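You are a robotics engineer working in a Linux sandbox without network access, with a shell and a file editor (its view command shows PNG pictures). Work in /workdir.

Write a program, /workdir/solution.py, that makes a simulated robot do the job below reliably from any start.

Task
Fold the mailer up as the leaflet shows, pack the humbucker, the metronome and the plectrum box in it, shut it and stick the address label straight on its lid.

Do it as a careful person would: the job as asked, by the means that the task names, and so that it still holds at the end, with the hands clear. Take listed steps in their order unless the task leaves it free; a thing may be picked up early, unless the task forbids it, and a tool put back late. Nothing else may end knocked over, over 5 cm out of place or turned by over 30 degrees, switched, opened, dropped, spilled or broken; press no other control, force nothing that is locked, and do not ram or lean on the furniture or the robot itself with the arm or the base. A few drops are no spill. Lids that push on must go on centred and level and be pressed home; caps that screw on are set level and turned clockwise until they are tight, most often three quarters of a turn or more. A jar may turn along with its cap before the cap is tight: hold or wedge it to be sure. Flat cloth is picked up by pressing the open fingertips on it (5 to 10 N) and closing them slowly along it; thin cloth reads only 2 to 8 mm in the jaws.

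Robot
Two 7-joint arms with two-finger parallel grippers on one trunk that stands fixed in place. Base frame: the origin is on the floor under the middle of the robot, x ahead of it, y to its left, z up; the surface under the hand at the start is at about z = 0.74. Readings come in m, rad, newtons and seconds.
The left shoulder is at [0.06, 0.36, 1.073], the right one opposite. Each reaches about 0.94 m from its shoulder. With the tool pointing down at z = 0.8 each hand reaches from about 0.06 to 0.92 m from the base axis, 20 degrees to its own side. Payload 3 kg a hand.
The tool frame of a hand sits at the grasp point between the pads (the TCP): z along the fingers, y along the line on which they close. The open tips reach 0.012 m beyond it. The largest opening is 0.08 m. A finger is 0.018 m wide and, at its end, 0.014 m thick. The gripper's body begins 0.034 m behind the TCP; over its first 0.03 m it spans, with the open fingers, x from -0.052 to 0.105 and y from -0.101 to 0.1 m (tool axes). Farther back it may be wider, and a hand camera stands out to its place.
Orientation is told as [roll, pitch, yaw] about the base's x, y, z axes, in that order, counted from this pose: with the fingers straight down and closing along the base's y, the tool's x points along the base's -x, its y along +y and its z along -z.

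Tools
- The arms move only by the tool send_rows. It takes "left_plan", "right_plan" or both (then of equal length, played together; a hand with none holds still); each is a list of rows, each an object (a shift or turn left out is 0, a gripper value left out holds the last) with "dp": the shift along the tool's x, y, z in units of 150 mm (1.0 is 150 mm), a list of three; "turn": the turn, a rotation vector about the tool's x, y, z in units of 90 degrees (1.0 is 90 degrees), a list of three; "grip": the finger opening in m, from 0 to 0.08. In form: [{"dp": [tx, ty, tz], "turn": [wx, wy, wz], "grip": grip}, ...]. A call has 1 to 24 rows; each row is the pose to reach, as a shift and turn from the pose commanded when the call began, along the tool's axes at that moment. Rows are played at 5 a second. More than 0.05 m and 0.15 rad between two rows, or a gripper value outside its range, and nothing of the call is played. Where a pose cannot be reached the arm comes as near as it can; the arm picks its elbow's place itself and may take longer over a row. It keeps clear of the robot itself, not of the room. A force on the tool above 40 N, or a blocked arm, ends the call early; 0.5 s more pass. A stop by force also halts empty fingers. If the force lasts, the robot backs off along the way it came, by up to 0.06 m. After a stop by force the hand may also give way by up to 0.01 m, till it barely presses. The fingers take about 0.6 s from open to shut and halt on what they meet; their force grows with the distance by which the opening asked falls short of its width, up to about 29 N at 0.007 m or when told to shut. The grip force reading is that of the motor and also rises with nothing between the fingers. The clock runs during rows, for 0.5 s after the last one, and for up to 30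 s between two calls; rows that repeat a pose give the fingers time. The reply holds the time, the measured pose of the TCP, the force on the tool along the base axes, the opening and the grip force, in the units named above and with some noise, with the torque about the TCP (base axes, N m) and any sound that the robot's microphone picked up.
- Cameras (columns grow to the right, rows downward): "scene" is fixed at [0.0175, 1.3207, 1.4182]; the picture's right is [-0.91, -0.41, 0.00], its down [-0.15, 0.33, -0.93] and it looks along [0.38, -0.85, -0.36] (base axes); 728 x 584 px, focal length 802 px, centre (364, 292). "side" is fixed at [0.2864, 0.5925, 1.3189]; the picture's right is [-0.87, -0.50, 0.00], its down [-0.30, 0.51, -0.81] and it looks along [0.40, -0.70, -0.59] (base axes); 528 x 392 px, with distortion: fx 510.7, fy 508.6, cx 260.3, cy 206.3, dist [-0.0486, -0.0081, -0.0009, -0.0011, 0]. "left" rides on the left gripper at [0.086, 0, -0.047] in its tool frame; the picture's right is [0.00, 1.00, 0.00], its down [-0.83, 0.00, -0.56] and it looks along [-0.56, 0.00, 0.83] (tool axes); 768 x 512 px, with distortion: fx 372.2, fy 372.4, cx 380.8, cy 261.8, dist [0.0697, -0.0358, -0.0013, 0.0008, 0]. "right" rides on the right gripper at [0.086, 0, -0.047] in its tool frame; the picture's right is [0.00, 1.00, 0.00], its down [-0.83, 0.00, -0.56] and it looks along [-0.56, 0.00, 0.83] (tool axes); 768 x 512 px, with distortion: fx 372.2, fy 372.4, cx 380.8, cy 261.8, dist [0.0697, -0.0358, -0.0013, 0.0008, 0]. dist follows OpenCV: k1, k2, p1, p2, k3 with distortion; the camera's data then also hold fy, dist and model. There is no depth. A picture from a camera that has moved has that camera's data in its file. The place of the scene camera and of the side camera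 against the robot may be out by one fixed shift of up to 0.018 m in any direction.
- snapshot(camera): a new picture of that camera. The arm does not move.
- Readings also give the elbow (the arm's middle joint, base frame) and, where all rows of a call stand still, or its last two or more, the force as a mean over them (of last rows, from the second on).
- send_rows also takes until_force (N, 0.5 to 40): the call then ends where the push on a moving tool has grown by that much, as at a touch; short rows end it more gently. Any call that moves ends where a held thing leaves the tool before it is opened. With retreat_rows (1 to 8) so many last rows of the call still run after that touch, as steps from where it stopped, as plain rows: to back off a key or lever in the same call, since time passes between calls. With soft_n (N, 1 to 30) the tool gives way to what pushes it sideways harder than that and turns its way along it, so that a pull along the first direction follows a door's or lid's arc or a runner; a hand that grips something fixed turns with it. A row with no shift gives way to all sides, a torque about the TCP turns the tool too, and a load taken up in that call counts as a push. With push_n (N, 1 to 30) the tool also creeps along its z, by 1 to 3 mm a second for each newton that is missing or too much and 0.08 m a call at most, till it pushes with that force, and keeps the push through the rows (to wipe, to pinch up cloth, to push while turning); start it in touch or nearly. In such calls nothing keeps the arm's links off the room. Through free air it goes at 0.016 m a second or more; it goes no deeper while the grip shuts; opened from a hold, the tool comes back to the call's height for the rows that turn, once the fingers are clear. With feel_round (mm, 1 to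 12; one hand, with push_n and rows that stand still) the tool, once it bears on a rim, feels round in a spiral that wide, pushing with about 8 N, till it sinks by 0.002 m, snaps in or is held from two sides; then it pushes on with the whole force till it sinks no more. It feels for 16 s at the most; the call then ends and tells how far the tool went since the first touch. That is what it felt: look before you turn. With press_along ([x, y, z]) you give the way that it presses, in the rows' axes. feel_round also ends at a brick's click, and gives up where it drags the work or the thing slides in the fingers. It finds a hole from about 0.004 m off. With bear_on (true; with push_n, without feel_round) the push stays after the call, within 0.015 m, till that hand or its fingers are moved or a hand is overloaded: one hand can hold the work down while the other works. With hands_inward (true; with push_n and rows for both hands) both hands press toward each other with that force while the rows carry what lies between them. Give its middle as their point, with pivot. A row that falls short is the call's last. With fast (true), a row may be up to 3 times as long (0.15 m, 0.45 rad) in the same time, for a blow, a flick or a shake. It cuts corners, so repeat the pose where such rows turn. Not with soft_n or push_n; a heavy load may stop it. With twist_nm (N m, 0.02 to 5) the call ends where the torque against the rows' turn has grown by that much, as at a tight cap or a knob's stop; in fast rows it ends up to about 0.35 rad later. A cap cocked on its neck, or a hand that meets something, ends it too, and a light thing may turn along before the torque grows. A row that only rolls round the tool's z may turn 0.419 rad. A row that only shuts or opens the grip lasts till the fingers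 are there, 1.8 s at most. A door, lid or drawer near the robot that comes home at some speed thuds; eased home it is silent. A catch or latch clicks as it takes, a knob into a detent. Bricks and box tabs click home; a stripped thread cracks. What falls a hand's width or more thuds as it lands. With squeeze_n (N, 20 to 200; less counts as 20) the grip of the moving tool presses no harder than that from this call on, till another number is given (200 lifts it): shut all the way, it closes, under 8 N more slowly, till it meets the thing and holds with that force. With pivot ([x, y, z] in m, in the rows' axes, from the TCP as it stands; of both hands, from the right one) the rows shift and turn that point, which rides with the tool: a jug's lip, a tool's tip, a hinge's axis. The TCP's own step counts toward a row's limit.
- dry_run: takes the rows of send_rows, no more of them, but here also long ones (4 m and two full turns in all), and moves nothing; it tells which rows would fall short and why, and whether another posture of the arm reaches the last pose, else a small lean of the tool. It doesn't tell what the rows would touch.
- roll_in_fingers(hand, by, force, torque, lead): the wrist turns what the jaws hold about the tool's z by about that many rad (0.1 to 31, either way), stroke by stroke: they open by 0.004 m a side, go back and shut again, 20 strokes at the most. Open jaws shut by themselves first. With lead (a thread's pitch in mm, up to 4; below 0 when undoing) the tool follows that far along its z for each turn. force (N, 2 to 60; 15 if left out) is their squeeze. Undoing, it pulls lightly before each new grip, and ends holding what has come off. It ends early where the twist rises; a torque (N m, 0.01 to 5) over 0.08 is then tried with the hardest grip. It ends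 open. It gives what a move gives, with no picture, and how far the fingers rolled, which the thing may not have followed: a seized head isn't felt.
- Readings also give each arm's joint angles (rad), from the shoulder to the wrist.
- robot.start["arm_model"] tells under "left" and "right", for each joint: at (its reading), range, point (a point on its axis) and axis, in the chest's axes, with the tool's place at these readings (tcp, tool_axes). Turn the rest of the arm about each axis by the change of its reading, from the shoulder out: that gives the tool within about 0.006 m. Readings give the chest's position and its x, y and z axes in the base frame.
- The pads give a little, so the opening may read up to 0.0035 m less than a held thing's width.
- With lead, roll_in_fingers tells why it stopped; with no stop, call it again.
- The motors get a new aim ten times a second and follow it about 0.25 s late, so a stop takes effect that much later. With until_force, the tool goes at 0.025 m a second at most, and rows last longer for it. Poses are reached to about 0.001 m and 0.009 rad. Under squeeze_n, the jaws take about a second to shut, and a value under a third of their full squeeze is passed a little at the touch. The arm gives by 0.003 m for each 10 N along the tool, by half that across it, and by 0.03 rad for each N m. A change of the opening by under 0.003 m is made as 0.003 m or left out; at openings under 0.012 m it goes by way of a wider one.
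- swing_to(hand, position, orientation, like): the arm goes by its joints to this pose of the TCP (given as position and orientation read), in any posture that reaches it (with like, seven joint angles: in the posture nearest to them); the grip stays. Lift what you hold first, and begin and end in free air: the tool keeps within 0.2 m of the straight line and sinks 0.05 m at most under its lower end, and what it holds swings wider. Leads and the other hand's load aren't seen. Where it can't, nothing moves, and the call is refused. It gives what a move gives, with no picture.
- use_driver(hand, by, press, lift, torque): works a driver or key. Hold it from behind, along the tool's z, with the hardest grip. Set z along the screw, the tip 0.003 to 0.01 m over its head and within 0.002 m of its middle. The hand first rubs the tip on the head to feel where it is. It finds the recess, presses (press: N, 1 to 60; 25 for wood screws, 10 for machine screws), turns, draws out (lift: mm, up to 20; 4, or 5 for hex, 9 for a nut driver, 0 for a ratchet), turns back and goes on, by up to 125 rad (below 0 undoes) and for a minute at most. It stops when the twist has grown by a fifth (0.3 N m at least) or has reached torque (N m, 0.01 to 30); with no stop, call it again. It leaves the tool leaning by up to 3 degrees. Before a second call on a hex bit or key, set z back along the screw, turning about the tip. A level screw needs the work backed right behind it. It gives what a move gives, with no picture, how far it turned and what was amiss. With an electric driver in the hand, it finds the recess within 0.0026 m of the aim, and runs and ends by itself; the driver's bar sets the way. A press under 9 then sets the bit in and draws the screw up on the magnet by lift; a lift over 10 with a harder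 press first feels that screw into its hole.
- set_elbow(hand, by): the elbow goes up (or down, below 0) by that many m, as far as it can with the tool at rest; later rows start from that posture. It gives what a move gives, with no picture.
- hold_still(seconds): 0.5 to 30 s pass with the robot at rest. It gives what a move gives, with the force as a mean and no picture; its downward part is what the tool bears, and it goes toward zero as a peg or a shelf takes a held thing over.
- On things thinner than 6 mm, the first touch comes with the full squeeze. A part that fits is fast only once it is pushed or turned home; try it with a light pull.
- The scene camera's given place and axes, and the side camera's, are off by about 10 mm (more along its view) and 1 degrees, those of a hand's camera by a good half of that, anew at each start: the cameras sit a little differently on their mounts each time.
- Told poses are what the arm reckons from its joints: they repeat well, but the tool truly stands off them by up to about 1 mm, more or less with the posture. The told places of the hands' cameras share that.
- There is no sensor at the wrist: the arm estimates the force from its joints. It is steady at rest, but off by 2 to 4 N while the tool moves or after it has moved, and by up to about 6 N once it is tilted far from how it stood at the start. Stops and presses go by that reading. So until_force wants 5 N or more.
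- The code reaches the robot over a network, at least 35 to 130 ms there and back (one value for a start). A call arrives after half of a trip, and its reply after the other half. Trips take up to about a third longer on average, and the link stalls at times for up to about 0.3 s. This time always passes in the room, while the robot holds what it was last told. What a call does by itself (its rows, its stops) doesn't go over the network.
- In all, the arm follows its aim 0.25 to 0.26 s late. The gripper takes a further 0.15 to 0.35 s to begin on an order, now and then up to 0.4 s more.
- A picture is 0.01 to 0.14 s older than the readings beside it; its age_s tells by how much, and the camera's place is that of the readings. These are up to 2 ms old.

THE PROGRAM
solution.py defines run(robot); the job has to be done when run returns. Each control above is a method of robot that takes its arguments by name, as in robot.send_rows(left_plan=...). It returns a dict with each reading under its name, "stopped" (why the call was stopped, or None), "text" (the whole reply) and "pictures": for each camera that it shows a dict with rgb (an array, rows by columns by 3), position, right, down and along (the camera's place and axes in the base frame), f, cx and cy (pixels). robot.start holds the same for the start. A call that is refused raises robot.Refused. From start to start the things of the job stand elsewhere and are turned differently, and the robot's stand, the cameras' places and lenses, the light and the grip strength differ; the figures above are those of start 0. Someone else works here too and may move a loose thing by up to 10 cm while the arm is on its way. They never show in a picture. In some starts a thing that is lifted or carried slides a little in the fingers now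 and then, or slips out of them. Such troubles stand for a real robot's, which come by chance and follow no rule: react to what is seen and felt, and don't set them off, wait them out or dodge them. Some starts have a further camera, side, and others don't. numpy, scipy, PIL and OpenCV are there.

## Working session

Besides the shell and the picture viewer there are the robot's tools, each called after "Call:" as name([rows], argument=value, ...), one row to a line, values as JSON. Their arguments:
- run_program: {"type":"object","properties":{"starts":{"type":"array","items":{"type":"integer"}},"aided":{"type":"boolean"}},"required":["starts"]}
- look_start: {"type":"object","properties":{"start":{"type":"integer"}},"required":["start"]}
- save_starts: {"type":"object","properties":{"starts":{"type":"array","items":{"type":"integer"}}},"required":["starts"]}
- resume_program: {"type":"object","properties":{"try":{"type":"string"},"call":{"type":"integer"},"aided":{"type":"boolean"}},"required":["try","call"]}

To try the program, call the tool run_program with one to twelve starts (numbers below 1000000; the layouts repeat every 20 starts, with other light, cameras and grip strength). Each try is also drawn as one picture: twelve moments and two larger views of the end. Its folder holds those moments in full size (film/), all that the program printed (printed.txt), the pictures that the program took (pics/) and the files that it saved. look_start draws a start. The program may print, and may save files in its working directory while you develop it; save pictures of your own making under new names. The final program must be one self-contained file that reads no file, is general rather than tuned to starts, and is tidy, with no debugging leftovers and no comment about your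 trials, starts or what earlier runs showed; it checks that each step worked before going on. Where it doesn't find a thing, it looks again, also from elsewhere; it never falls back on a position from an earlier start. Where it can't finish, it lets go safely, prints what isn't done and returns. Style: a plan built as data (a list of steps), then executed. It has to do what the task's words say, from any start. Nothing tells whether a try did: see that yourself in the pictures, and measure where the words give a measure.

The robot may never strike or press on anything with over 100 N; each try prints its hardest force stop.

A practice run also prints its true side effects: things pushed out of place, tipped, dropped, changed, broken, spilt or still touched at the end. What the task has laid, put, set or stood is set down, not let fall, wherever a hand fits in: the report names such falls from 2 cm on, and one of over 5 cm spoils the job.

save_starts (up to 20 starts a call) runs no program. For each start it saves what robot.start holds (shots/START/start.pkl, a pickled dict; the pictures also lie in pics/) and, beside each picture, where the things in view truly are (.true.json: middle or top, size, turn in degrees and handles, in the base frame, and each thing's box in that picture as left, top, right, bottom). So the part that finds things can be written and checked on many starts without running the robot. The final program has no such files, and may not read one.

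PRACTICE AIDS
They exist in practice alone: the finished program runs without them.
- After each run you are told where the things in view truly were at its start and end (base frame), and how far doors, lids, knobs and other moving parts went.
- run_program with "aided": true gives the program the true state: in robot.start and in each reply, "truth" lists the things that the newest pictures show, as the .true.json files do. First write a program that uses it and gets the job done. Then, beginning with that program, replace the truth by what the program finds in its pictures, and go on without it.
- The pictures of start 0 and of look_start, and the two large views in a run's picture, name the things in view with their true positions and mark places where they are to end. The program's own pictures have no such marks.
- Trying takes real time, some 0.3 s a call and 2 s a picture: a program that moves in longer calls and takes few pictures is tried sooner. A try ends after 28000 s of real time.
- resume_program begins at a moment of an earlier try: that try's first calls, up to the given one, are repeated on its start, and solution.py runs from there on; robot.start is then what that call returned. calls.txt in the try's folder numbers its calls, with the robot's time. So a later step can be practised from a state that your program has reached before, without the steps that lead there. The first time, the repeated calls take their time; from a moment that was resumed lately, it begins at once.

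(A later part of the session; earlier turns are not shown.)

```bash
cd /workdir && cat src/f_bench.py
```

```text
# ---------------------------------------------------------------- making room and laying out the blank

# Views of the bench: fingertips, bearing of the camera, lean and its bearing, in the robot's frame.
SURVEY = [((200, 430, 330), -90, 18, 90), ((230, 560, 300), -160, 0, 0), ((170, 450, 190), -50, 0, 0),
          ((170, 520, 260), 0, 0, 0), ((190, 560, 290), 70, 0, 0)]
SECOND_SURVEY = [((330, 560, 330), -90, 10, 90), ((130, 600, 300), -60, 0, 0),
                 ((300, 450, 290), 0, 20, 180), ((260, 640, 290), 40, 0, 0)]
OVERHANG = 75                   # the floor's middle lies this far in from the edge while the lid is levered up
SKIM = 1.8                      # height of fingertips that catch the flat blank's edge and stay off the table
MIDDLE = vec(0, 36, 0)          # the blank turns about this point
BLANK = fringe(folded({}), 1, count=90)

# For each stage: where the mailer best stands, and the oblongs round it that it and the hands sweep
# at the height of the items and at the height of the bulky things.
Site = namedtuple("Site", "x y low high")
END_LOW = [(-352, 105, -62, 10), (-292, 105, 10, 55), (-300, -100, 55, 110), (-312, -115, 110, 146), (-186, -125, 146, 183)]
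END_HIGH = [(-365, 212, -110, 60), (-230, 200, -165, -110), (-312, -100, 60, 148), (-240, -125, 148, 225)]
SITES = {
    "front": Site(None, 40, [(-212, 212, -105, 105), (-130, 205, 105, 270)], [(-316, 212, -105, 105), (-130, 233, 105, 280)]),
    "left": Site(510, 10, END_LOW + [(105, 212, -62, 62)], END_HIGH),
    "right": Site(510, 120, *([(-u1, -u0, v0, v1) for u0, u1, v0, v1 in areas] for areas in (END_LOW, END_HIGH))),
    "packing": Site(510, 60, [(-105, 105, -55, 55)], [(-260, 260, -110, 130), (-230, 230, 130, 185)]),
}


def patches(areas):
    return [prism(oblong(*area), 0, 0) for area in areas]


def carpet(length, width):
    """Points all over an oblong."""
    return np.insert(np.mgrid[-0.5:0.5:7j, -0.5:0.5:7j].reshape(2, -1).T * (length, width), 2, 0, 1)


def item_at(name, place, margin=0):
    return placed(block(ITEMS[name].length + 2 * margin, ITEMS[name].width + 2 * margin, 0, 0), *place)


def survey(job):
    """Look round, set the cameras right by the blank, and find everything."""
    views = []
    for poses in (SURVEY, SECOND_SURVEY):
        for pose in poses:
            views += job.views_from({robot_frame(side).hand: robot_frame(side).at(*pose, grip=80) for side in (-1, 1)})
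        place = find_mailer(views[:2] + views[-4:-2], (520, -30, 0), (240, 250, 180), {})
        job.place, share = calibrate(views, [job.cameras[hand] for hand in HANDS], place)
        job.items = {name: find_item(views[::2], name, (560, 200), (320, 260)) for name in ITEMS}
        job.label = find_feeder(views[1::2], (520, -360, -90), (260, 200, 90))
        if share > 0.5 and job.label is not None and all(place is not None for place in job.items.values()):
            break
    else:
        raise Trouble("not everything of the job is in sight")
    job.edge = find_edge(views)
    map_bench(job, views)


def map_bench(job, views):
    """Note what is in the way, and choose the sites."""
    clear, seen = (sum(view.read(colour, Room.SPOTS) for view in views) for colour in ("table", "seen"))
    loose = Room.under(mailer_at(job.place, {}) + [item_at(name, place, 16) for name, place in job.items.items()])
    free = morph(loose, cv2.MORPH_DILATE, 5)
    free |= (clear > 0.55 * seen + 0.1) | (Room.SPOTS[..., 0] < job.edge + 12)
    taken = ~free | Room.under([placed(FEEDER, *job.label)])
    job.room = Room(morph(taken, cv2.MORPH_CLOSE, 15))
    job.bulky = Room(morph(morph(taken, cv2.MORPH_CLOSE, 3), cv2.MORPH_OPEN, 9))
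    for name, site in SITES.items():
        best = vec(site.x or job.edge + OVERHANG, site.y, -90)
        places = grid(best, (55 if site.x else 0, 70, 0), (5, 5, 1))
        places = places[places[:, 0] > job.edge + 68]
        low, high = (fringe(patches(areas), 1, count=140) for areas in (site.low, site.high))
        cost = 2 * job.room.crowding(low, places, 5) + 6 * job.bulky.crowding(high, places, 10)
        job.sites[name] = places[np.argmin(cost + np.linalg.norm(places - best, axis=1))]


def find_feeder(views, centre, reach):
    """The place of the label that the feeder holds out."""
    return find_label(views, centre, reach, FEEDER_TOP, [("dark", vec((-30, 50, 75), (0, 70, 75), (30, 50, 75)))])


def routes(job, goal):
    """Ways of the blank to goal, the least crowded first: it is shifted, turned and shifted again."""
    start, end = (vec(*placed(MIDDLE, *place)[:2], place[2]) for place in (job.place, goal))
    angle = wrap(end[2] - start[2])
    ways = []
    for angle in [angle] + [angle - math.copysign(360, angle)] * int(abs(angle) > 130):
        for via in [start, end, *grid((max(job.edge + 180, 480), 0, 0), (60, 100, 0), (20, 20, 1))]:
            stops = vec(start, (*via[:2], start[2]), (*via[:2], start[2] + angle), (*end[:2], start[2] + angle))
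            lengths = np.linalg.norm(np.diff(stops, axis=0) * (1, 1, 3), axis=1)
            way = np.vstack([np.linspace(a, b, math.ceil(length / 14) + 1)[1:] for a, b, length in zip(stops, stops[1:], lengths)])
            way = vec(*[(*placed(-MIDDLE, *place)[:2], place[2]) for place in way])
            cramped = max(430 - via[0], job.edge + 130 - via[0], 0) * abs(angle) / 4
            ways.append((np.sum(job.room.crowding(BLANK, way, 25) ** 2) + lengths.sum() + cramped, way))
    return [way for _, way in sorted(ways, key=lambda way: way[0])]


def cage(place, corner, headings, z, gap):
    """Poses with the fingertips, all but shut, in two opposite corners between an ear and a side wall.

    The signs in corner tell which of them the right hand takes.
    """
    poses = {}
    for side, hand in zip((-1, 1), HANDS):
        c, s = np.abs(unit(side * headings[hand] - 90 - place[2]))
        tip = side * vec(*corner) * (142.2 + 16.5 * c + 9 * s + gap, 52.8 + 9 * c + 16.5 * s + gap)
        x, y, _ = Frame(*place).point(*tip, 0)
        poses[hand] = robot_frame(side).at((-side * y, x, z), headings[hand] - 90, grip=5)
    return poses


def cage_reach(job, way, corner, heading, margin):
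    """For each hand, how many places of the way it can follow with that heading."""
    poses = [cage(place, corner, dict.fromkeys(HANDS, heading), 0, 6) for place in way]
    left, right = (vec(*[pose[hand].p[:2] for pose in poses]) for hand in HANDS)
    counts = {}
    for side, hand, tips in zip((-1, 1), HANDS, (left, right)):
        x, y = (tips * (1, side) - SHOULDER[:2]).T
        fits = (left - right)[:, 1] > 50
        inset = tips[:, 0] - job.edge       # a tip that has left the table must not run into its edge
        fits &= (np.minimum.accumulate(inset) > -6) | (inset < -19) | (np.diff(inset, prepend=inset[0]) <= 0)
        fits &= (np.hypot(x, y) > 295) & (x > 170) & (np.degrees(np.arctan2(y, x)) - heading < 106)
        fits &= job.bulky.crowding(HAND, np.insert(tips, 2, 180 + side * heading, 1), margin) == 0
        counts[hand] = np.append(fits, False).argmin()
    return counts


def next_leg(job, goal):
    """The hold that takes the blank farthest on its way, and that part of the way."""
    ways, legs = routes(job, goal)[:10], []
    for margin, way in itertools.product((4, -2, -8), ways):
        way = [job.place, *way]
        for corner in ((1, -1), (1, 1), (-1, 1), (-1, -1)):
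            reach = {heading: cage_reach(job, way, corner, heading, margin) for heading in (0, 90, -90, 45, -45)}
            count = min(max(counts[hand] for counts in reach.values()) for hand in HANDS)
            headings = {hand: next(heading for heading in reach if reach[heading][hand] >= count) for hand in HANDS}
            legs.append((corner, headings, way[:count]))
        if any(len(leg[2]) >= min(4, len(way)) for leg in legs):
            break
    return max(legs, key=lambda leg: len(leg[2]))


def lay_out_blank(job):
    """Move the flat blank between two fingertips until it lies square at the table's edge."""
    arms = job.arms

    def move(*stages, **options):
        poses = [cage(place, corner, headings, z, gap) for place, z, gap in stages]
        arms.both({hand: [pose[hand] for pose in poses] for hand in HANDS}, **options)

    job.look()
    goal = job.sites["front"]
    for _ in range(10):
        if blank_is_laid_out(job):
            return
        corner, headings, way = next_leg(job, goal)
        if len(way) < 2:
            raise Trouble("there is no room for the hands at the blank")
        move((way[0], 90, 6), (way[0], 10, 6), (way[0], 3.5, 6), step=45)
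        move((way[0], SKIM, 6), step=0.8)
        move(*[(place, SKIM, 0.8) for place in way], step=14, until_force=16)
        job.place = reached = min(way, key=lambda place: sum(
            np.linalg.norm(pose.p - arms.aim[hand].p) for hand, pose in cage(place, corner, headings, SKIM, 0.8).items()))
        move(*[(reached, SKIM, 6)] * 3, (reached, 12, 6), (reached, 120, 6))
        job.look()
        if np.allclose(reached[:2], goal[:2]):
            lag = reached - job.place
            goal = job.sites["front"] + np.clip((*lag[:2], wrap(lag[2])), -4, 4)


def blank_is_laid_out(job):
    x, y, yaw = job.place - job.sites["front"]
    return abs(x) < 3.5 and abs(y) < 8 and abs(wrap(yaw)) < 2.2


def over(place, z, shift=0, grip=None):
    """The left hand over an item, to close across it, with the fingertips at z.

    Close to the shoulder the hand can only point down when it is low, so higher up it keeps farther out.
    """
    pose = Frame(*place).at((0, 0, z), 180, x=-shift, grip=grip)
    out = pose.p[:2] - SHOULDER[:2] * (1, -1)
    pose.p[:2] += out * max(np.interp(z, (36, 80), (0, 300)) / np.linalg.norm(out) - 1, 0)
    return pose


def in_reach(places):
    """Which of these places the left hand can stand over."""
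    return (np.linalg.norm(places[:, :2] * (1, -1) - SHOULDER[:2], axis=1) > 320) & (np.abs(places[:, 2] + 30) < 110)


def hand_room(job):
    """What the left hand's body has to keep clear of while it handles the items."""
    return job.bulky.with_([placed(solid, *job.sites["packing"]) for solid in patches([(-135, 135, 35, 100), (-100, 100, -55, 55)])])


def present_room(job):
    return hand_room(job) if job.locked else job.bulky


def grasps(place):
    """The item's place, named with each turn that the wrist can take it in."""
    x, y, yaw = place
    return vec(*[(x, y, angle) for angle in (yaw % 180 - 180, yaw % 180) if -150 < angle < 82] or [(x, y, yaw % 180)])


def grasp(room, place):
    places = grasps(place)
    return places[np.argmin(room.crowding(HAND, places + (0, 0, 180), 15) + np.abs(places[:, 2] + 30) / 50)]


def sight(job, name):
    """Find an item from straight above. Where it is no longer there, look round for it."""
    room, left = present_room(job), robot_frame(-1)
    for _ in range(3):
        place = grasp(room, job.items[name])
        x, y, _ = place
        stances = [over(place, 170, grip=80), left.at((max(y, 150), min(x, 700), 300), -40, grip=80),
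                   left.at((220, 520, 330), -90, grip=80), left.at((300, 520, 300), 20, grip=80)]
        for stance, reach in zip(stances, (130, 130, 320, 320)):
            found = find_item(job.views_from({"left": stance}), name, (x, y), (reach, reach))
            if found is not None:
                break
        else:
            break
        job.items[name] = grasp(room, found)
        if stance is stances[0] and np.hypot(*(found - place)[:2]) < 40:
            return
    if found is None:
        raise Trouble(f"the {name} is not in sight")


def draw_clear(job, name):
    """Take an item by its ends and slide it to where the hand fits across it."""
    arms, item, place, room = job.arms, ITEMS[name], job.items[name], present_room(job)
    turned, shifts = grasp(room, place + (0, 0, 90)), grid((0, 0, 0), (90, 90, 0), (10, 10, 1))
    others = [item_at(other, job.items[other]) for other in ITEMS if other != name] + mailer_at(job.place, job.angles)
    cost = sum(room.crowding(HAND, stand + shifts + (0, 0, 180), 12) for stand in (place, turned))
    cost += job.room.with_(others).crowding(carpet(item.length, item.width + 40), place + shifts, 4)
    cost += 50 * ~in_reach((place + shifts) * (1, 1, 0))
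    shift = shifts[np.argmin(10 * cost + np.linalg.norm(shifts, axis=1))]
    arms.travel("left", over(turned, 170, grip=80))
    arms.go("left", over(turned, 80), over(turned, 36), step=45)
    if not arms.go("left", over(turned, 11), step=3, until_force=8):
        arms.grip("left", 0)
        arms.go("left", over(turned, 14), over(turned + shift, 14), over(turned + shift, 11.5), step=10)
        arms.grip("left", arms.opening("left") + 14)
        job.items[name] = place + shift


def pick(job, name, shift):
    """Take an item by its long sides, shift from its middle towards the camera, and lift it a little.

    Where there is little room for the hand straight above, it stands aside and the fingers sweep the item under it.
    """
    arms, width, asides = job.arms, ITEMS[name].width, np.arange(-12, 13, 2)
    for attempt in range(5):
        rise(arms)
        sight(job, name)
        stands = job.items[name] + np.outer(asides, (*unit(job.items[name][2] + 90), 0))
        crowding = job.bulky.crowding(HAND, stands + (0, 0, 180), 6)
        best = np.argmin(crowding + np.abs(asides) / 4)
        if crowding[best] > 4 and attempt < 2:
            draw_clear(job, name)
            continue
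        place = stands[best]
        arms.go("left", over(place, 80, shift, width + 22 + 2 * abs(asides[best])), over(place, 36, shift), step=45)
        if not arms.go("left", over(place, 9, shift), step=3, until_force=8):
            arms.grip("left", 0)
            arms.go("left", over(place, 36, shift))
            job.items[name] = place
            if holds(job, name):
                return
            arms.go("left", over(place, 10, shift))
        arms.grip("left", max(arms.opening("left"), width) + 14)
    raise Trouble(f"the {name} could not be picked up")


def rise(arms):
    """Take the left hand up from the items."""
    pose = arms.aim["left"]
    place, z = (*pose.p[:2], math.degrees(split(pose.R, "left")[3])), pose.p[2] - TIP - TABLE_Z
    if z < 160:
        arms.go("left", *[over(place, height) for height in (36, 80, 170) if height > z], step=45)


def low_way(job, start, goal, shift):
    """Poses that carry an item low from one place to another, by way of the spot that keeps the hand clearest."""
    lid = Room(Room.under([solid for solid in mailer_at(job.place, job.angles) if solid[:, 2].max() > TABLE_Z + 70]))

    def cost(via):
        places = np.vstack([np.linspace(start, via, 10), np.linspace(via, goal, 10)]) + (0, 0, 180)
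        length = np.linalg.norm(np.diff(places, axis=0), axis=1).sum()
        return length + np.sum(job.bulky.crowding(HAND, places, 10) / 2 + lid.crowding(HAND, places, 18) ** 2
                               + job.bulky.crowding(carpet(70, 90), places, 15) ** 2)

    vias = grid((start + goal) / 2, (100, 100, 75), (20, 20, 25))
    via = min([(start + goal) / 2, *vias[in_reach(vias)]], key=cost)
    return [over(place, 36, shift) for place in (start, via, goal)]


def carry(job, name, way):
    for pose in way:
        job.arms.go("left", pose)
        if not holds(job, name):
            raise Trouble(f"the {name} slipped out of the fingers")


def put_down(job, name, lifted):
    """Lower the held item from where it hangs a little over the table, and let go."""
    arms = job.arms
    arms.go("left", lifted, raised(lifted, -10))
    arms.go("left", raised(lifted, -27.5), step=3, until_force=8)
    arms.grip("left", ITEMS[name].width + 16)
    arms.go("left", raised(lifted, 24))


def holds(job, name):
    return abs(job.arms.opening("left") - ITEMS[name].width + 1) < 5


def hindrance(job, name, places):
    """How far an item at each of these places would be in the way, or hard to get at later."""
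    item, sites = ITEMS[name], job.sites
    needed = [placed(solid, *sites[site]) for site in SITES for solid in patches(SITES[site].low)]
    needed += [solid for stop in routes(job, sites["front"])[0][::2] for solid in mailer_at(stop, {})]
    needed.append(np.vstack([placed(block(424, 110, 0, 0), *sites[site]) for site in ("front", "left")]))
    return (Room(Room.under(needed)).crowding(carpet(item.length, item.width), places, 12)
            + hand_room(job).crowding(HAND, places + (0, 0, 180), 8))


def parking(job, name):
    """The best place for an item to wait."""
    item, place = ITEMS[name], job.items[name]
    places = grid((570, 290, -30), (260, 130, 95), (10, 10, 22.5))
    places = places[(places[:, 0] > job.edge + 60) & in_reach(places)]
    others = [item_at(other, job.items[other]) for other in ITEMS if other != name] + mailer_at(job.place, {})
    room = job.room.with_(others)
    cost = hindrance(job, name, places) + room.crowding(carpet(item.length, item.width), places, 10)
    cost += room.crowding(carpet(20, item.width + 50), places, 3)
    fingers = [placed(block(20, ITEMS[other].width + 50, 0, 0), *job.items[other]) for other in ITEMS if other != name]
    cost += Room(Room.under(fingers)).crowding(carpet(item.length, item.width), places, 6)
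    return places[np.argmin(40 * cost + np.linalg.norm((places - place)[:, :2], axis=1) + np.maximum(places[:, 0] - 740, 0) * 2)]


def in_the_way(job, name):
    return hindrance(job, name, grasps(job.items[name])).min()


def room_is_made(job):
    return all(in_the_way(job, name) < 16 for name in ITEMS)


def make_room(job):
    """Move the items that lie where the blank or the hands will go."""
    for name in sorted(ITEMS, key=lambda name: -job.items[name][0]):
        if in_the_way(job, name) > 6:
            pick(job, name, 0)
            goal = parking(job, name)
            carry(job, name, low_way(job, job.items[name], goal, 0)[1:])
            job.items[name] = goal
            put_down(job, name, over(goal, 36))
            sight(job, name)
```

```bash
cd /workdir && cat src/h_pack.py src/j_plan.py src/x_dev.py
```

```text
# ---------------------------------------------------------------- packing

def down_into(box, u, z):
    """The way down into the box. Higher up, the hand keeps forward of the lid, which leans in."""
    return [in_box(box, u, -30, 79), in_box(box, u, -12, 74), in_box(box, u, -11, 62), in_box(box, u, -6, z)]


def spread(arms, box):
    """Push the items on both sides outward with the shut fingertips, to make room for the fingers between them."""
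    way = down_into(box, 0, 14)
    arms.go("left", in_box(box, 0, -30, 130, 0), *way)
    arms.go("left", *[in_box(box, u, -5, 14) for u in (-23, -23, 21, 21, 0)], step=3)
    arms.go("left", *way[::-1], in_box(box, 0, -30, 130))


def pack(job, name, u):
    """Carry an item low to the mailer, lift it over the side wall and set it down at u."""
    keep_in_place(job)
    arms, box = job.arms, job.box()
    arms.travel("left", in_box(box, -200, -30, 200))
    if abs(u) < 20:
        spread(arms, box)
    arms.go("left", in_box(box, -260, -30, 200), step=45)
    pick(job, name, 8)
    *above, inside = down_into(box, u, 12.2)
    way = low_way(job, job.items[name], vec(*box.point(-240, -22, 0)[:2], box.yaw + 90), 8)
    way += [in_box(box, -170, -30, 36), in_box(box, -150, -30, 79), *above[:2]]
    carry(job, name, way[1:])
    arms.go("left", above[2], inside, step=5, until_force=8)
    if box.local(arms.aim["left"].p)[2] > TIP + 22:
        arms.go("left", *way[::-1])
        put_down(job, name, way[0])
        raise Trouble(f"the {name} does not go in")
    arms.grip("left", arms.opening("left") + 5)
    arms.go("left", in_box(box, u, -7, 26), step=5)
    arms.go("left", *above[::-1], in_box(box, 0, -50, 170, 80))


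def is_packed(job, name, u):
    box = job.box()
    place = vec(*box.point(u, 2, 0)[:2], box.yaw + 90)
    if lies_at(job.views_from({"left": in_box(box, 0, -50, 170, 80)}), name, place):
        job.items[name] = place
    return job.items[name] is place


# ---------------------------------------------------------------- wings, tuck flap and lid

# The way of the front finger's pad round a wing's crease: u, its distance ahead of the lid, its height, the opening.
WING_WAY = [(150, -34, 105, 24), (118, -30, 100, 24), (118, -14, 100, 24), (117, -2, 100, 28), (113, 9, 100, 36),
            (106, 18, 100, 46), (98, 24, 102, 52), (89, 28, 104, 52), (80, 30, 106, 46), (72, 29, 108, 36),
            (65, 26, 110, 29), (60, 21, 110, 23), (57, 16, 110, 17.5), (56, 14, 110, 16)]


def fold_wing(job, side):
    """One hand holds the box by its front wall; the other leads the wing round and squeezes it against the lid."""
    arms, end = job.arms, job.box(side)
    hold = Frame(*end.point(60, 0, 0)[:2], end.yaw, side)
    way = [end.at((u, 51.5 - ahead, z), 180, 74, y=-grip / 2, grip=grip) for u, ahead, z, grip in WING_WAY]
    outside = end.at((200, 30, 190), 180, 74, grip=24)
    arms.go(end.hand, station(end), step=45)
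    take_front_wall(arms, hold)
    arms.go(end.other, on_front_wall(hold, down=5))
    arms.swing(end.hand, outside, "lean out")
    arms.go(end.hand, *way[:2])
    arms.go(end.hand, *way[2:], step=5)
    arms.wait(6)
    arms.go(end.hand, *way[:5:-1], step=5)
    arms.go(end.hand, end.at((150, 27, 110), 180, 74, y=-26), outside)
    arms.swing(end.hand, station(end))
    leave_front_wall(arms, hold)
    job.angles.update({end.hand + " lid wing": 94, "lid": 2})


def on_lid(lid, length, out=0):
    """The point (v, z) that far along the lid and off its middle plane, the lid shut by that angle."""
    return (51.5, TOP - 1.3) + length * unit(90 + lid) + out * unit(lid)


def on_tuck(lid, tuck, length, out=0):
    return on_lid(lid, 99.7) + length * unit(90 + lid + tuck) + out * unit(lid + tuck)


def fork(box, point, lean, grip, finger=0, u=0):
    """Closing across the lid. Finger 1 aims the pad of the rear finger, -1 that of the front one."""
    return box.at((u, *point), 0, lean, -90, y=-finger * grip / 2, grip=grip)


def ridge(box, lid, tuck, on_flap, on_top, gap):
    """One fingertip on the tuck flap and the other on the lid."""
    front, rear = on_tuck(lid, tuck, on_flap, HINGE), on_lid(lid, on_top, HINGE + gap)
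    return fork(box, front, bearing(rear - front), np.linalg.norm(rear - front), -1)


@contextmanager
def held_down(job):
    """Meanwhile the left hand presses the box down by its left wall."""
    arms, box = job.arms, job.box()

    def on_wall(z):
        return box.at((-95.5 - 0.7 * max(z - 4, 0), 0, TOP + z), 0, 76, 180, x=-9, grip=68)

    arms.go("left", box.at((-260, 0, 230), 0), step=45)
    arms.swing("left", box.at((-230, 0, 200), 0, 76, 180, grip=68), "lean out")
    bear(arms, "left", on_wall, 22, 50)
    yield arms, box
    unbear(arms, "left", on_wall, 60)
    arms.go("left", box.at((-230, 0, 200), 0, 76, 180))
    arms.swing("left", station(job.box(-1)))


def crease_tuck_flap(job):
    """Pinch the flap and turn it forward, as far as the hand can lean."""
    def pinching(lid, tuck, down):
        return fork(box, on_tuck(lid, tuck, 2) - (0, down), lid + tuck, 0)

    lid, tuck = job.angles["lid"], job.angles.get("tuck flap", 0)
    with held_down(job) as (arms, box):
        arms.go("right", fork(box, (0, 260), 0, 50, u=190),
                *[fork(box, on_tuck(lid, tuck, up), lid + tuck, 50) for up in (86, 4)], step=45)
        arms.pinch("right", "the tuck flap")
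        arms.go("right", *[pinching(min(a / 2, 9), a, 2.5) for a in np.linspace(tuck, 51, 8)])
        arms.wait(2)
        arms.go("right", pinching(6, 38, 1), pinching(2.5, 26, 1))
        arms.go("right", *[fork(box, on_tuck(2, 28, 4), 30, 30)] * 3, fork(box, on_tuck(2, 28, 62), 30, 30),
                fork(box, (0, 250), 0, 30))
    job.angles.update({"lid": 3, "tuck flap": 26})


def fold_tuck_flap(job):
    """Press the creased flap's edge down with the shut fingertips."""
    def on_edge(lid, tuck, up):
        return fork(box, on_tuck(lid, tuck, 46) + (0, HINGE + up + 14 * max(0, math.tan(math.radians(tuck - 90)))), 0, 0)

    lid, tuck = job.angles["lid"], job.angles["tuck flap"]
    with held_down(job) as (arms, box):
        arms.go("right", fork(box, (0, 250), 0, 0, u=190), on_edge(lid, tuck, 45), on_edge(lid, tuck, 10))
        arms.go("right", on_edge(lid, tuck, -4), step=4)
        arms.go("right", *[on_edge(*angles, -4) for angles in np.linspace((lid, tuck), (1, 50), 7)[1:]])
        arms.go("right", *[on_edge(1, a, np.interp(a, (50, 90), (-4, -1))) for a in np.linspace(50, 100, 7)[1:]])
        arms.go("right", on_edge(1, 80, 0), on_edge(1, 60, 0), on_edge(1, 50, 10), fork(box, (20, 240), 0, 0))
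    job.angles.update({"lid": 2, "tuck flap": 50})


# Tucking in: the angles of lid and flap, the fingertips' places on flap and lid, and the rear one's gap.
TUCKING = [(52, 56, 29, 86, 0), (52, 80, 29, 76, 3), (53, 100, 29, 68, 4), (55, 118, 29, 64, 4),
           (60, 118, 29, 64, 4), (66, 117, 29, 64, 4), (70, 115, 28, 66, 3), (73, 110, 25, 68, 0),
           (77, 100, 20, 70, 0), (80, 85, 15, 72, 0)]


def shut_lid(job):
    """Push the lid half shut, squeeze the flap under it, lead that in behind the front wall and press the lid home."""
    with held_down(job) as (arms, box):
        arms.go("right", fork(box, (66, 230), 0, 80, 1, u=150), fork(box, (66, 220), 0, 80, 1), fork(box, (66, 146), 0, 80, 1))
        if arms.go("right", *[fork(box, on_lid(a, 88, HINGE), -a / 2, 80, 1) for a in np.linspace(0, 52, 7)], until_force=11):
            raise Trouble("a wing of the lid is caught on the side wall")
        arms.go("right", *[fork(box, on_lid(52, 88, HINGE), -26, 42, 1)] * 3)
        for row in TUCKING:
            arms.go("right", ridge(box, *row), step=6)
        for lid, length, lean in ((82, 73, 6), (88, 76, 0), (91, 80, 0)):
            arms.go("right", fork(box, on_lid(lid, length, HINGE), lean, 60, 1), step=5)
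        arms.wait(5)
        arms.go("right", fork(box, (-28, 70), 0, 60, 1), fork(box, (-28, 130), 0, 60, 1), fork(box, (0, 210), 0, 60), step=10)
    job.angles.update({"back wall": 90, "lid": 90, "tuck flap": 90, "left lid wing": 90, "right lid wing": 90})

# ---------------------------------------------------------------- the plan

# What the step is for, how it is done, the creases that it changes, and how to tell that it worked.
Step = namedtuple("Step", "aim action arguments creases done")


def stands(crease, angle):
    return lambda job: job.angles.get(crease, 0) >= angle


PLAN = [
    Step("find the things", survey, (), None, lambda job: bool(job.sites)),
    Step("make room", make_room, (), None, room_is_made),
    Step("lay out the blank", lay_out_blank, (), None, blank_is_laid_out),
    Step("raise the back wall", raise_back_wall, (), ["back wall"], stands("back wall", 22)),
    Step("fold the front wall", fold_front_wall, (), ["floor", "front wall"], stands("front wall", 68)),
    Step("fold the back wall", fold_back_wall, (), ["back wall"], stands("back wall", 70)),
    Step("bring the mailer within reach", push_away, (), None, within_reach),
    Step("fold and lock the left end", fold_end, (-1,), side_wall("left"), partial(is_locked, hand="left")),
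    Step("fold and lock the right end", fold_end, (1,), side_wall("right"), partial(is_locked, hand="right")),
    *[Step("pack the " + name, pack, (name, u), ["lid"], partial(is_packed, name=name, u=u))
      for name, u in (("humbucker", -41), ("metronome", 41), ("plectrum box", -1))],
    Step("fold the lid's left wing", fold_wing, (-1,), ["lid", "left lid wing"], stands("left lid wing", 70)),
    Step("fold the lid's right wing", fold_wing, (1,), ["lid", "right lid wing"], stands("right lid wing", 70)),
    Step("crease the tuck flap", crease_tuck_flap, (), ["lid", "tuck flap"], stands("tuck flap", 16)),
    Step("fold the tuck flap", fold_tuck_flap, (), ["lid", "tuck flap"], stands("tuck flap", 38)),
    Step("shut the lid", shut_lid, (), ["lid", "tuck flap"], stands("lid", 84)),
    Step("lay the label on the lid", stick_label, (), None, lambda job: find_label_on_lid(job) is not None),
    Step("press the label on straight", press_label, (), None, lambda job: job.labelled),
]


def carry_out(job, step):
    """Try a step up to three times. Tells whether it worked."""
    for _ in range(3):
        try:
            step.action(job, *step.arguments)
        except Trouble as trouble:
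            print(f"Trouble while trying to {step.aim}: {trouble}")
            job.back_off()
        if step.creases is not None:
            job.look(*step.creases)
        if step.done(job):
            return True
    return False


def run(robot):
    job, steps = Job(robot), list(PLAN)
    try:
        while steps and carry_out(job, steps[0]):
            del steps[0]
    except Trouble as trouble:
        print("Giving up:", trouble)
    print("Not done: " + ", ".join(step.aim for step in steps) if steps else "The mailer is packed, shut and labelled.")

# ================= development hooks
import pickle, time, os, traceback
np.set_printoptions(precision=1, suppress=True, linewidth=200)
CANDIDATES = [("063_start1", 10), ("063_start5", 5)]   # (folder, step)
RESUME = None
LAST = 99
TRUTH = {}; CALLS = [0]; LOG = []
_call = Arms.call
def call(self, control, **a):
    CALLS[0] += 1
    reply = _call(self, control, **a)
    for t in reply.get("truth") or []: TRUTH[t["name"]] = t
    note = reply["stopped"] or ""
    if "click" in reply["text"] or "thud" in reply["text"]: note += " " + re.search(r"heard.*", reply["text"]).group(0)
    if "out of reach" in reply["text"]: note += " " + " / ".join(l for l in reply["text"].split("\n") if "reach" in l)[:400]
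    who = "/".join(f.name for f in traceback.extract_stack()[:-1] if f.name not in ("_run_module_as_main", "_run_code", "both", "go", "run", "carry_out", "<module>", "<lambda>"))[-60:]
    if note and "as much as" not in note: print(f"   [{CALLS[0]}] {who}: {note}")
    r = self.reading
    with open("trace.txt", "a") as f:
        f.write(f"{CALLS[0]} {control} {who} t={r['time']} " + " ".join(f"{h[0].upper()} p{vec(*r[h+'_position'])*1000} F{vec(*r[h+'_ft_force'])} w{r[h+'_gripper_width']*1000:.1f} q{np.round(r[h+'_joint angles'],2).tolist()}" for h in HANDS) + f" {note}\n")
    return reply
Arms.call = call
def tp(name):
    t = TRUTH.get(name); return None if t is None else vec(t["centre"][0]*1000, t["centre"][1]*1000, t.get("yaw", 0))
short = lambda k: "".join(w[0] for w in k.split())
def report(job):
    if job.place is None: return
    m = tp("mailer"); s = f"   mailer {job.place}" + (f" err {job.place - m}" if m is not None else "")
    s += " " + " ".join(f"{short(k)}{v:.0f}/{TRUTH.get('mailer ' + k, {}).get('now', float('nan')):.0f}" for k, v in job.angles.items())
    print(s + " | " + " ".join(f"{short(k[7:])}/{t['now']:.0f}" for k, t in TRUTH.items() if k[:7] == "mailer " and k[7:] not in job.angles and t.get("now", 0) > 3))
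def report_items(job):
    print("   " + " ".join(f"{k[:4]} {p} true {tp(k)}" for k, p in [*job.items.items(), ("address label", job.label)]))
_label_in_hand = label_in_hand
def label_in_hand(job, spot):
    try: out = _label_in_hand(job, spot); print("   label in hand", out, "meant", vec(spot.x, spot.y, spot.yaw)); return out
    finally: print("   true label", {k: v for k, v in TRUTH.get("address label", {}).items() if k in ("centre", "yaw", "tilt", "foot_top_z")})
_find_label_on_lid = find_label_on_lid
def find_label_on_lid(job):
    out = _find_label_on_lid(job); print("   label on lid", out, {k: v for k, v in TRUTH.get("address label", {}).items() if k in ("centre", "yaw", "tilt", "foot_top_z")}); return out
_fit_mailer = fit_mailer
def fit_mailer(*a):
    out = _fit_mailer(*a); print(f"   share {out[2]:.2f}") if out[2] < .86 else 0; return out
_carry_out = carry_out
def carry_out(job, step):
    i = next(i for i, s in enumerate(PLAN) if s is step)
    if RESUME and i < RESUME[1] or i > LAST: return i <= LAST
    if RESUME and i == RESUME[1]:
        state, CALLS[0] = pickle.load(open(f"/workdir/runs/{RESUME[0]}/state{i}.pkl", "rb"))
        for k, v in state.items():
            if k == "cameras": v = {h: Camera.__new__(Camera) for h in v}; [v[h].__dict__.update(state[k][h]) for h in v]
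            if k in ("room", "bulky") and v is not None: v = Room(v)
            setattr(job, k, v)
        CALLS[0] += 1
    state = {k: v for k, v in job.__dict__.items() if k != "arms"}
    state.update(cameras={h: c.__dict__ for h, c in job.cameras.items()}, room=job.room and job.room.blocked, bulky=job.bulky and job.bulky.blocked)
    pickle.dump((state, CALLS[0]), open(f"state{i}.pkl", "wb"))
    print(f"== {i} {step.aim} (call {CALLS[0]}, t {job.arms.reading['time']:.0f})")
    try:
        return _carry_out(job, step)
    finally:
        report(job)
        if step.action in (survey, make_room, pack, stick_label, press_label): report_items(job)
        if step.action is survey: print("   edge", job.edge, job.sites, [c.error for c in job.cameras.values()])
_run = run
def run(robot):
    global RESUME
    if robot.start["time"] > 1:
        def off(c):
            n = pickle.load(open(f"/workdir/runs/{c[0]}/state{c[1]}.pkl", "rb"))[1]
            line = next(l for l in open(f"/workdir/runs/{c[0]}/trace.txt") if l.startswith(f"{n} "))
            return abs(float(re.search(r"t=([\d.]+)", line).group(1)) - robot.start["time"])
        RESUME = min(CANDIDATES, key=off); print("resuming", RESUME, off(RESUME))
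        model = pickle.load(open("/workdir/shots/1/start.pkl", "rb"))["arm_model"]
        fresh = robot.hold_still(seconds=0.5); robot.start.update(fresh, arm_model=model)
    try: _run(robot)
    except Exception: print(traceback.format_exc())
    print(" " * 3000)
```

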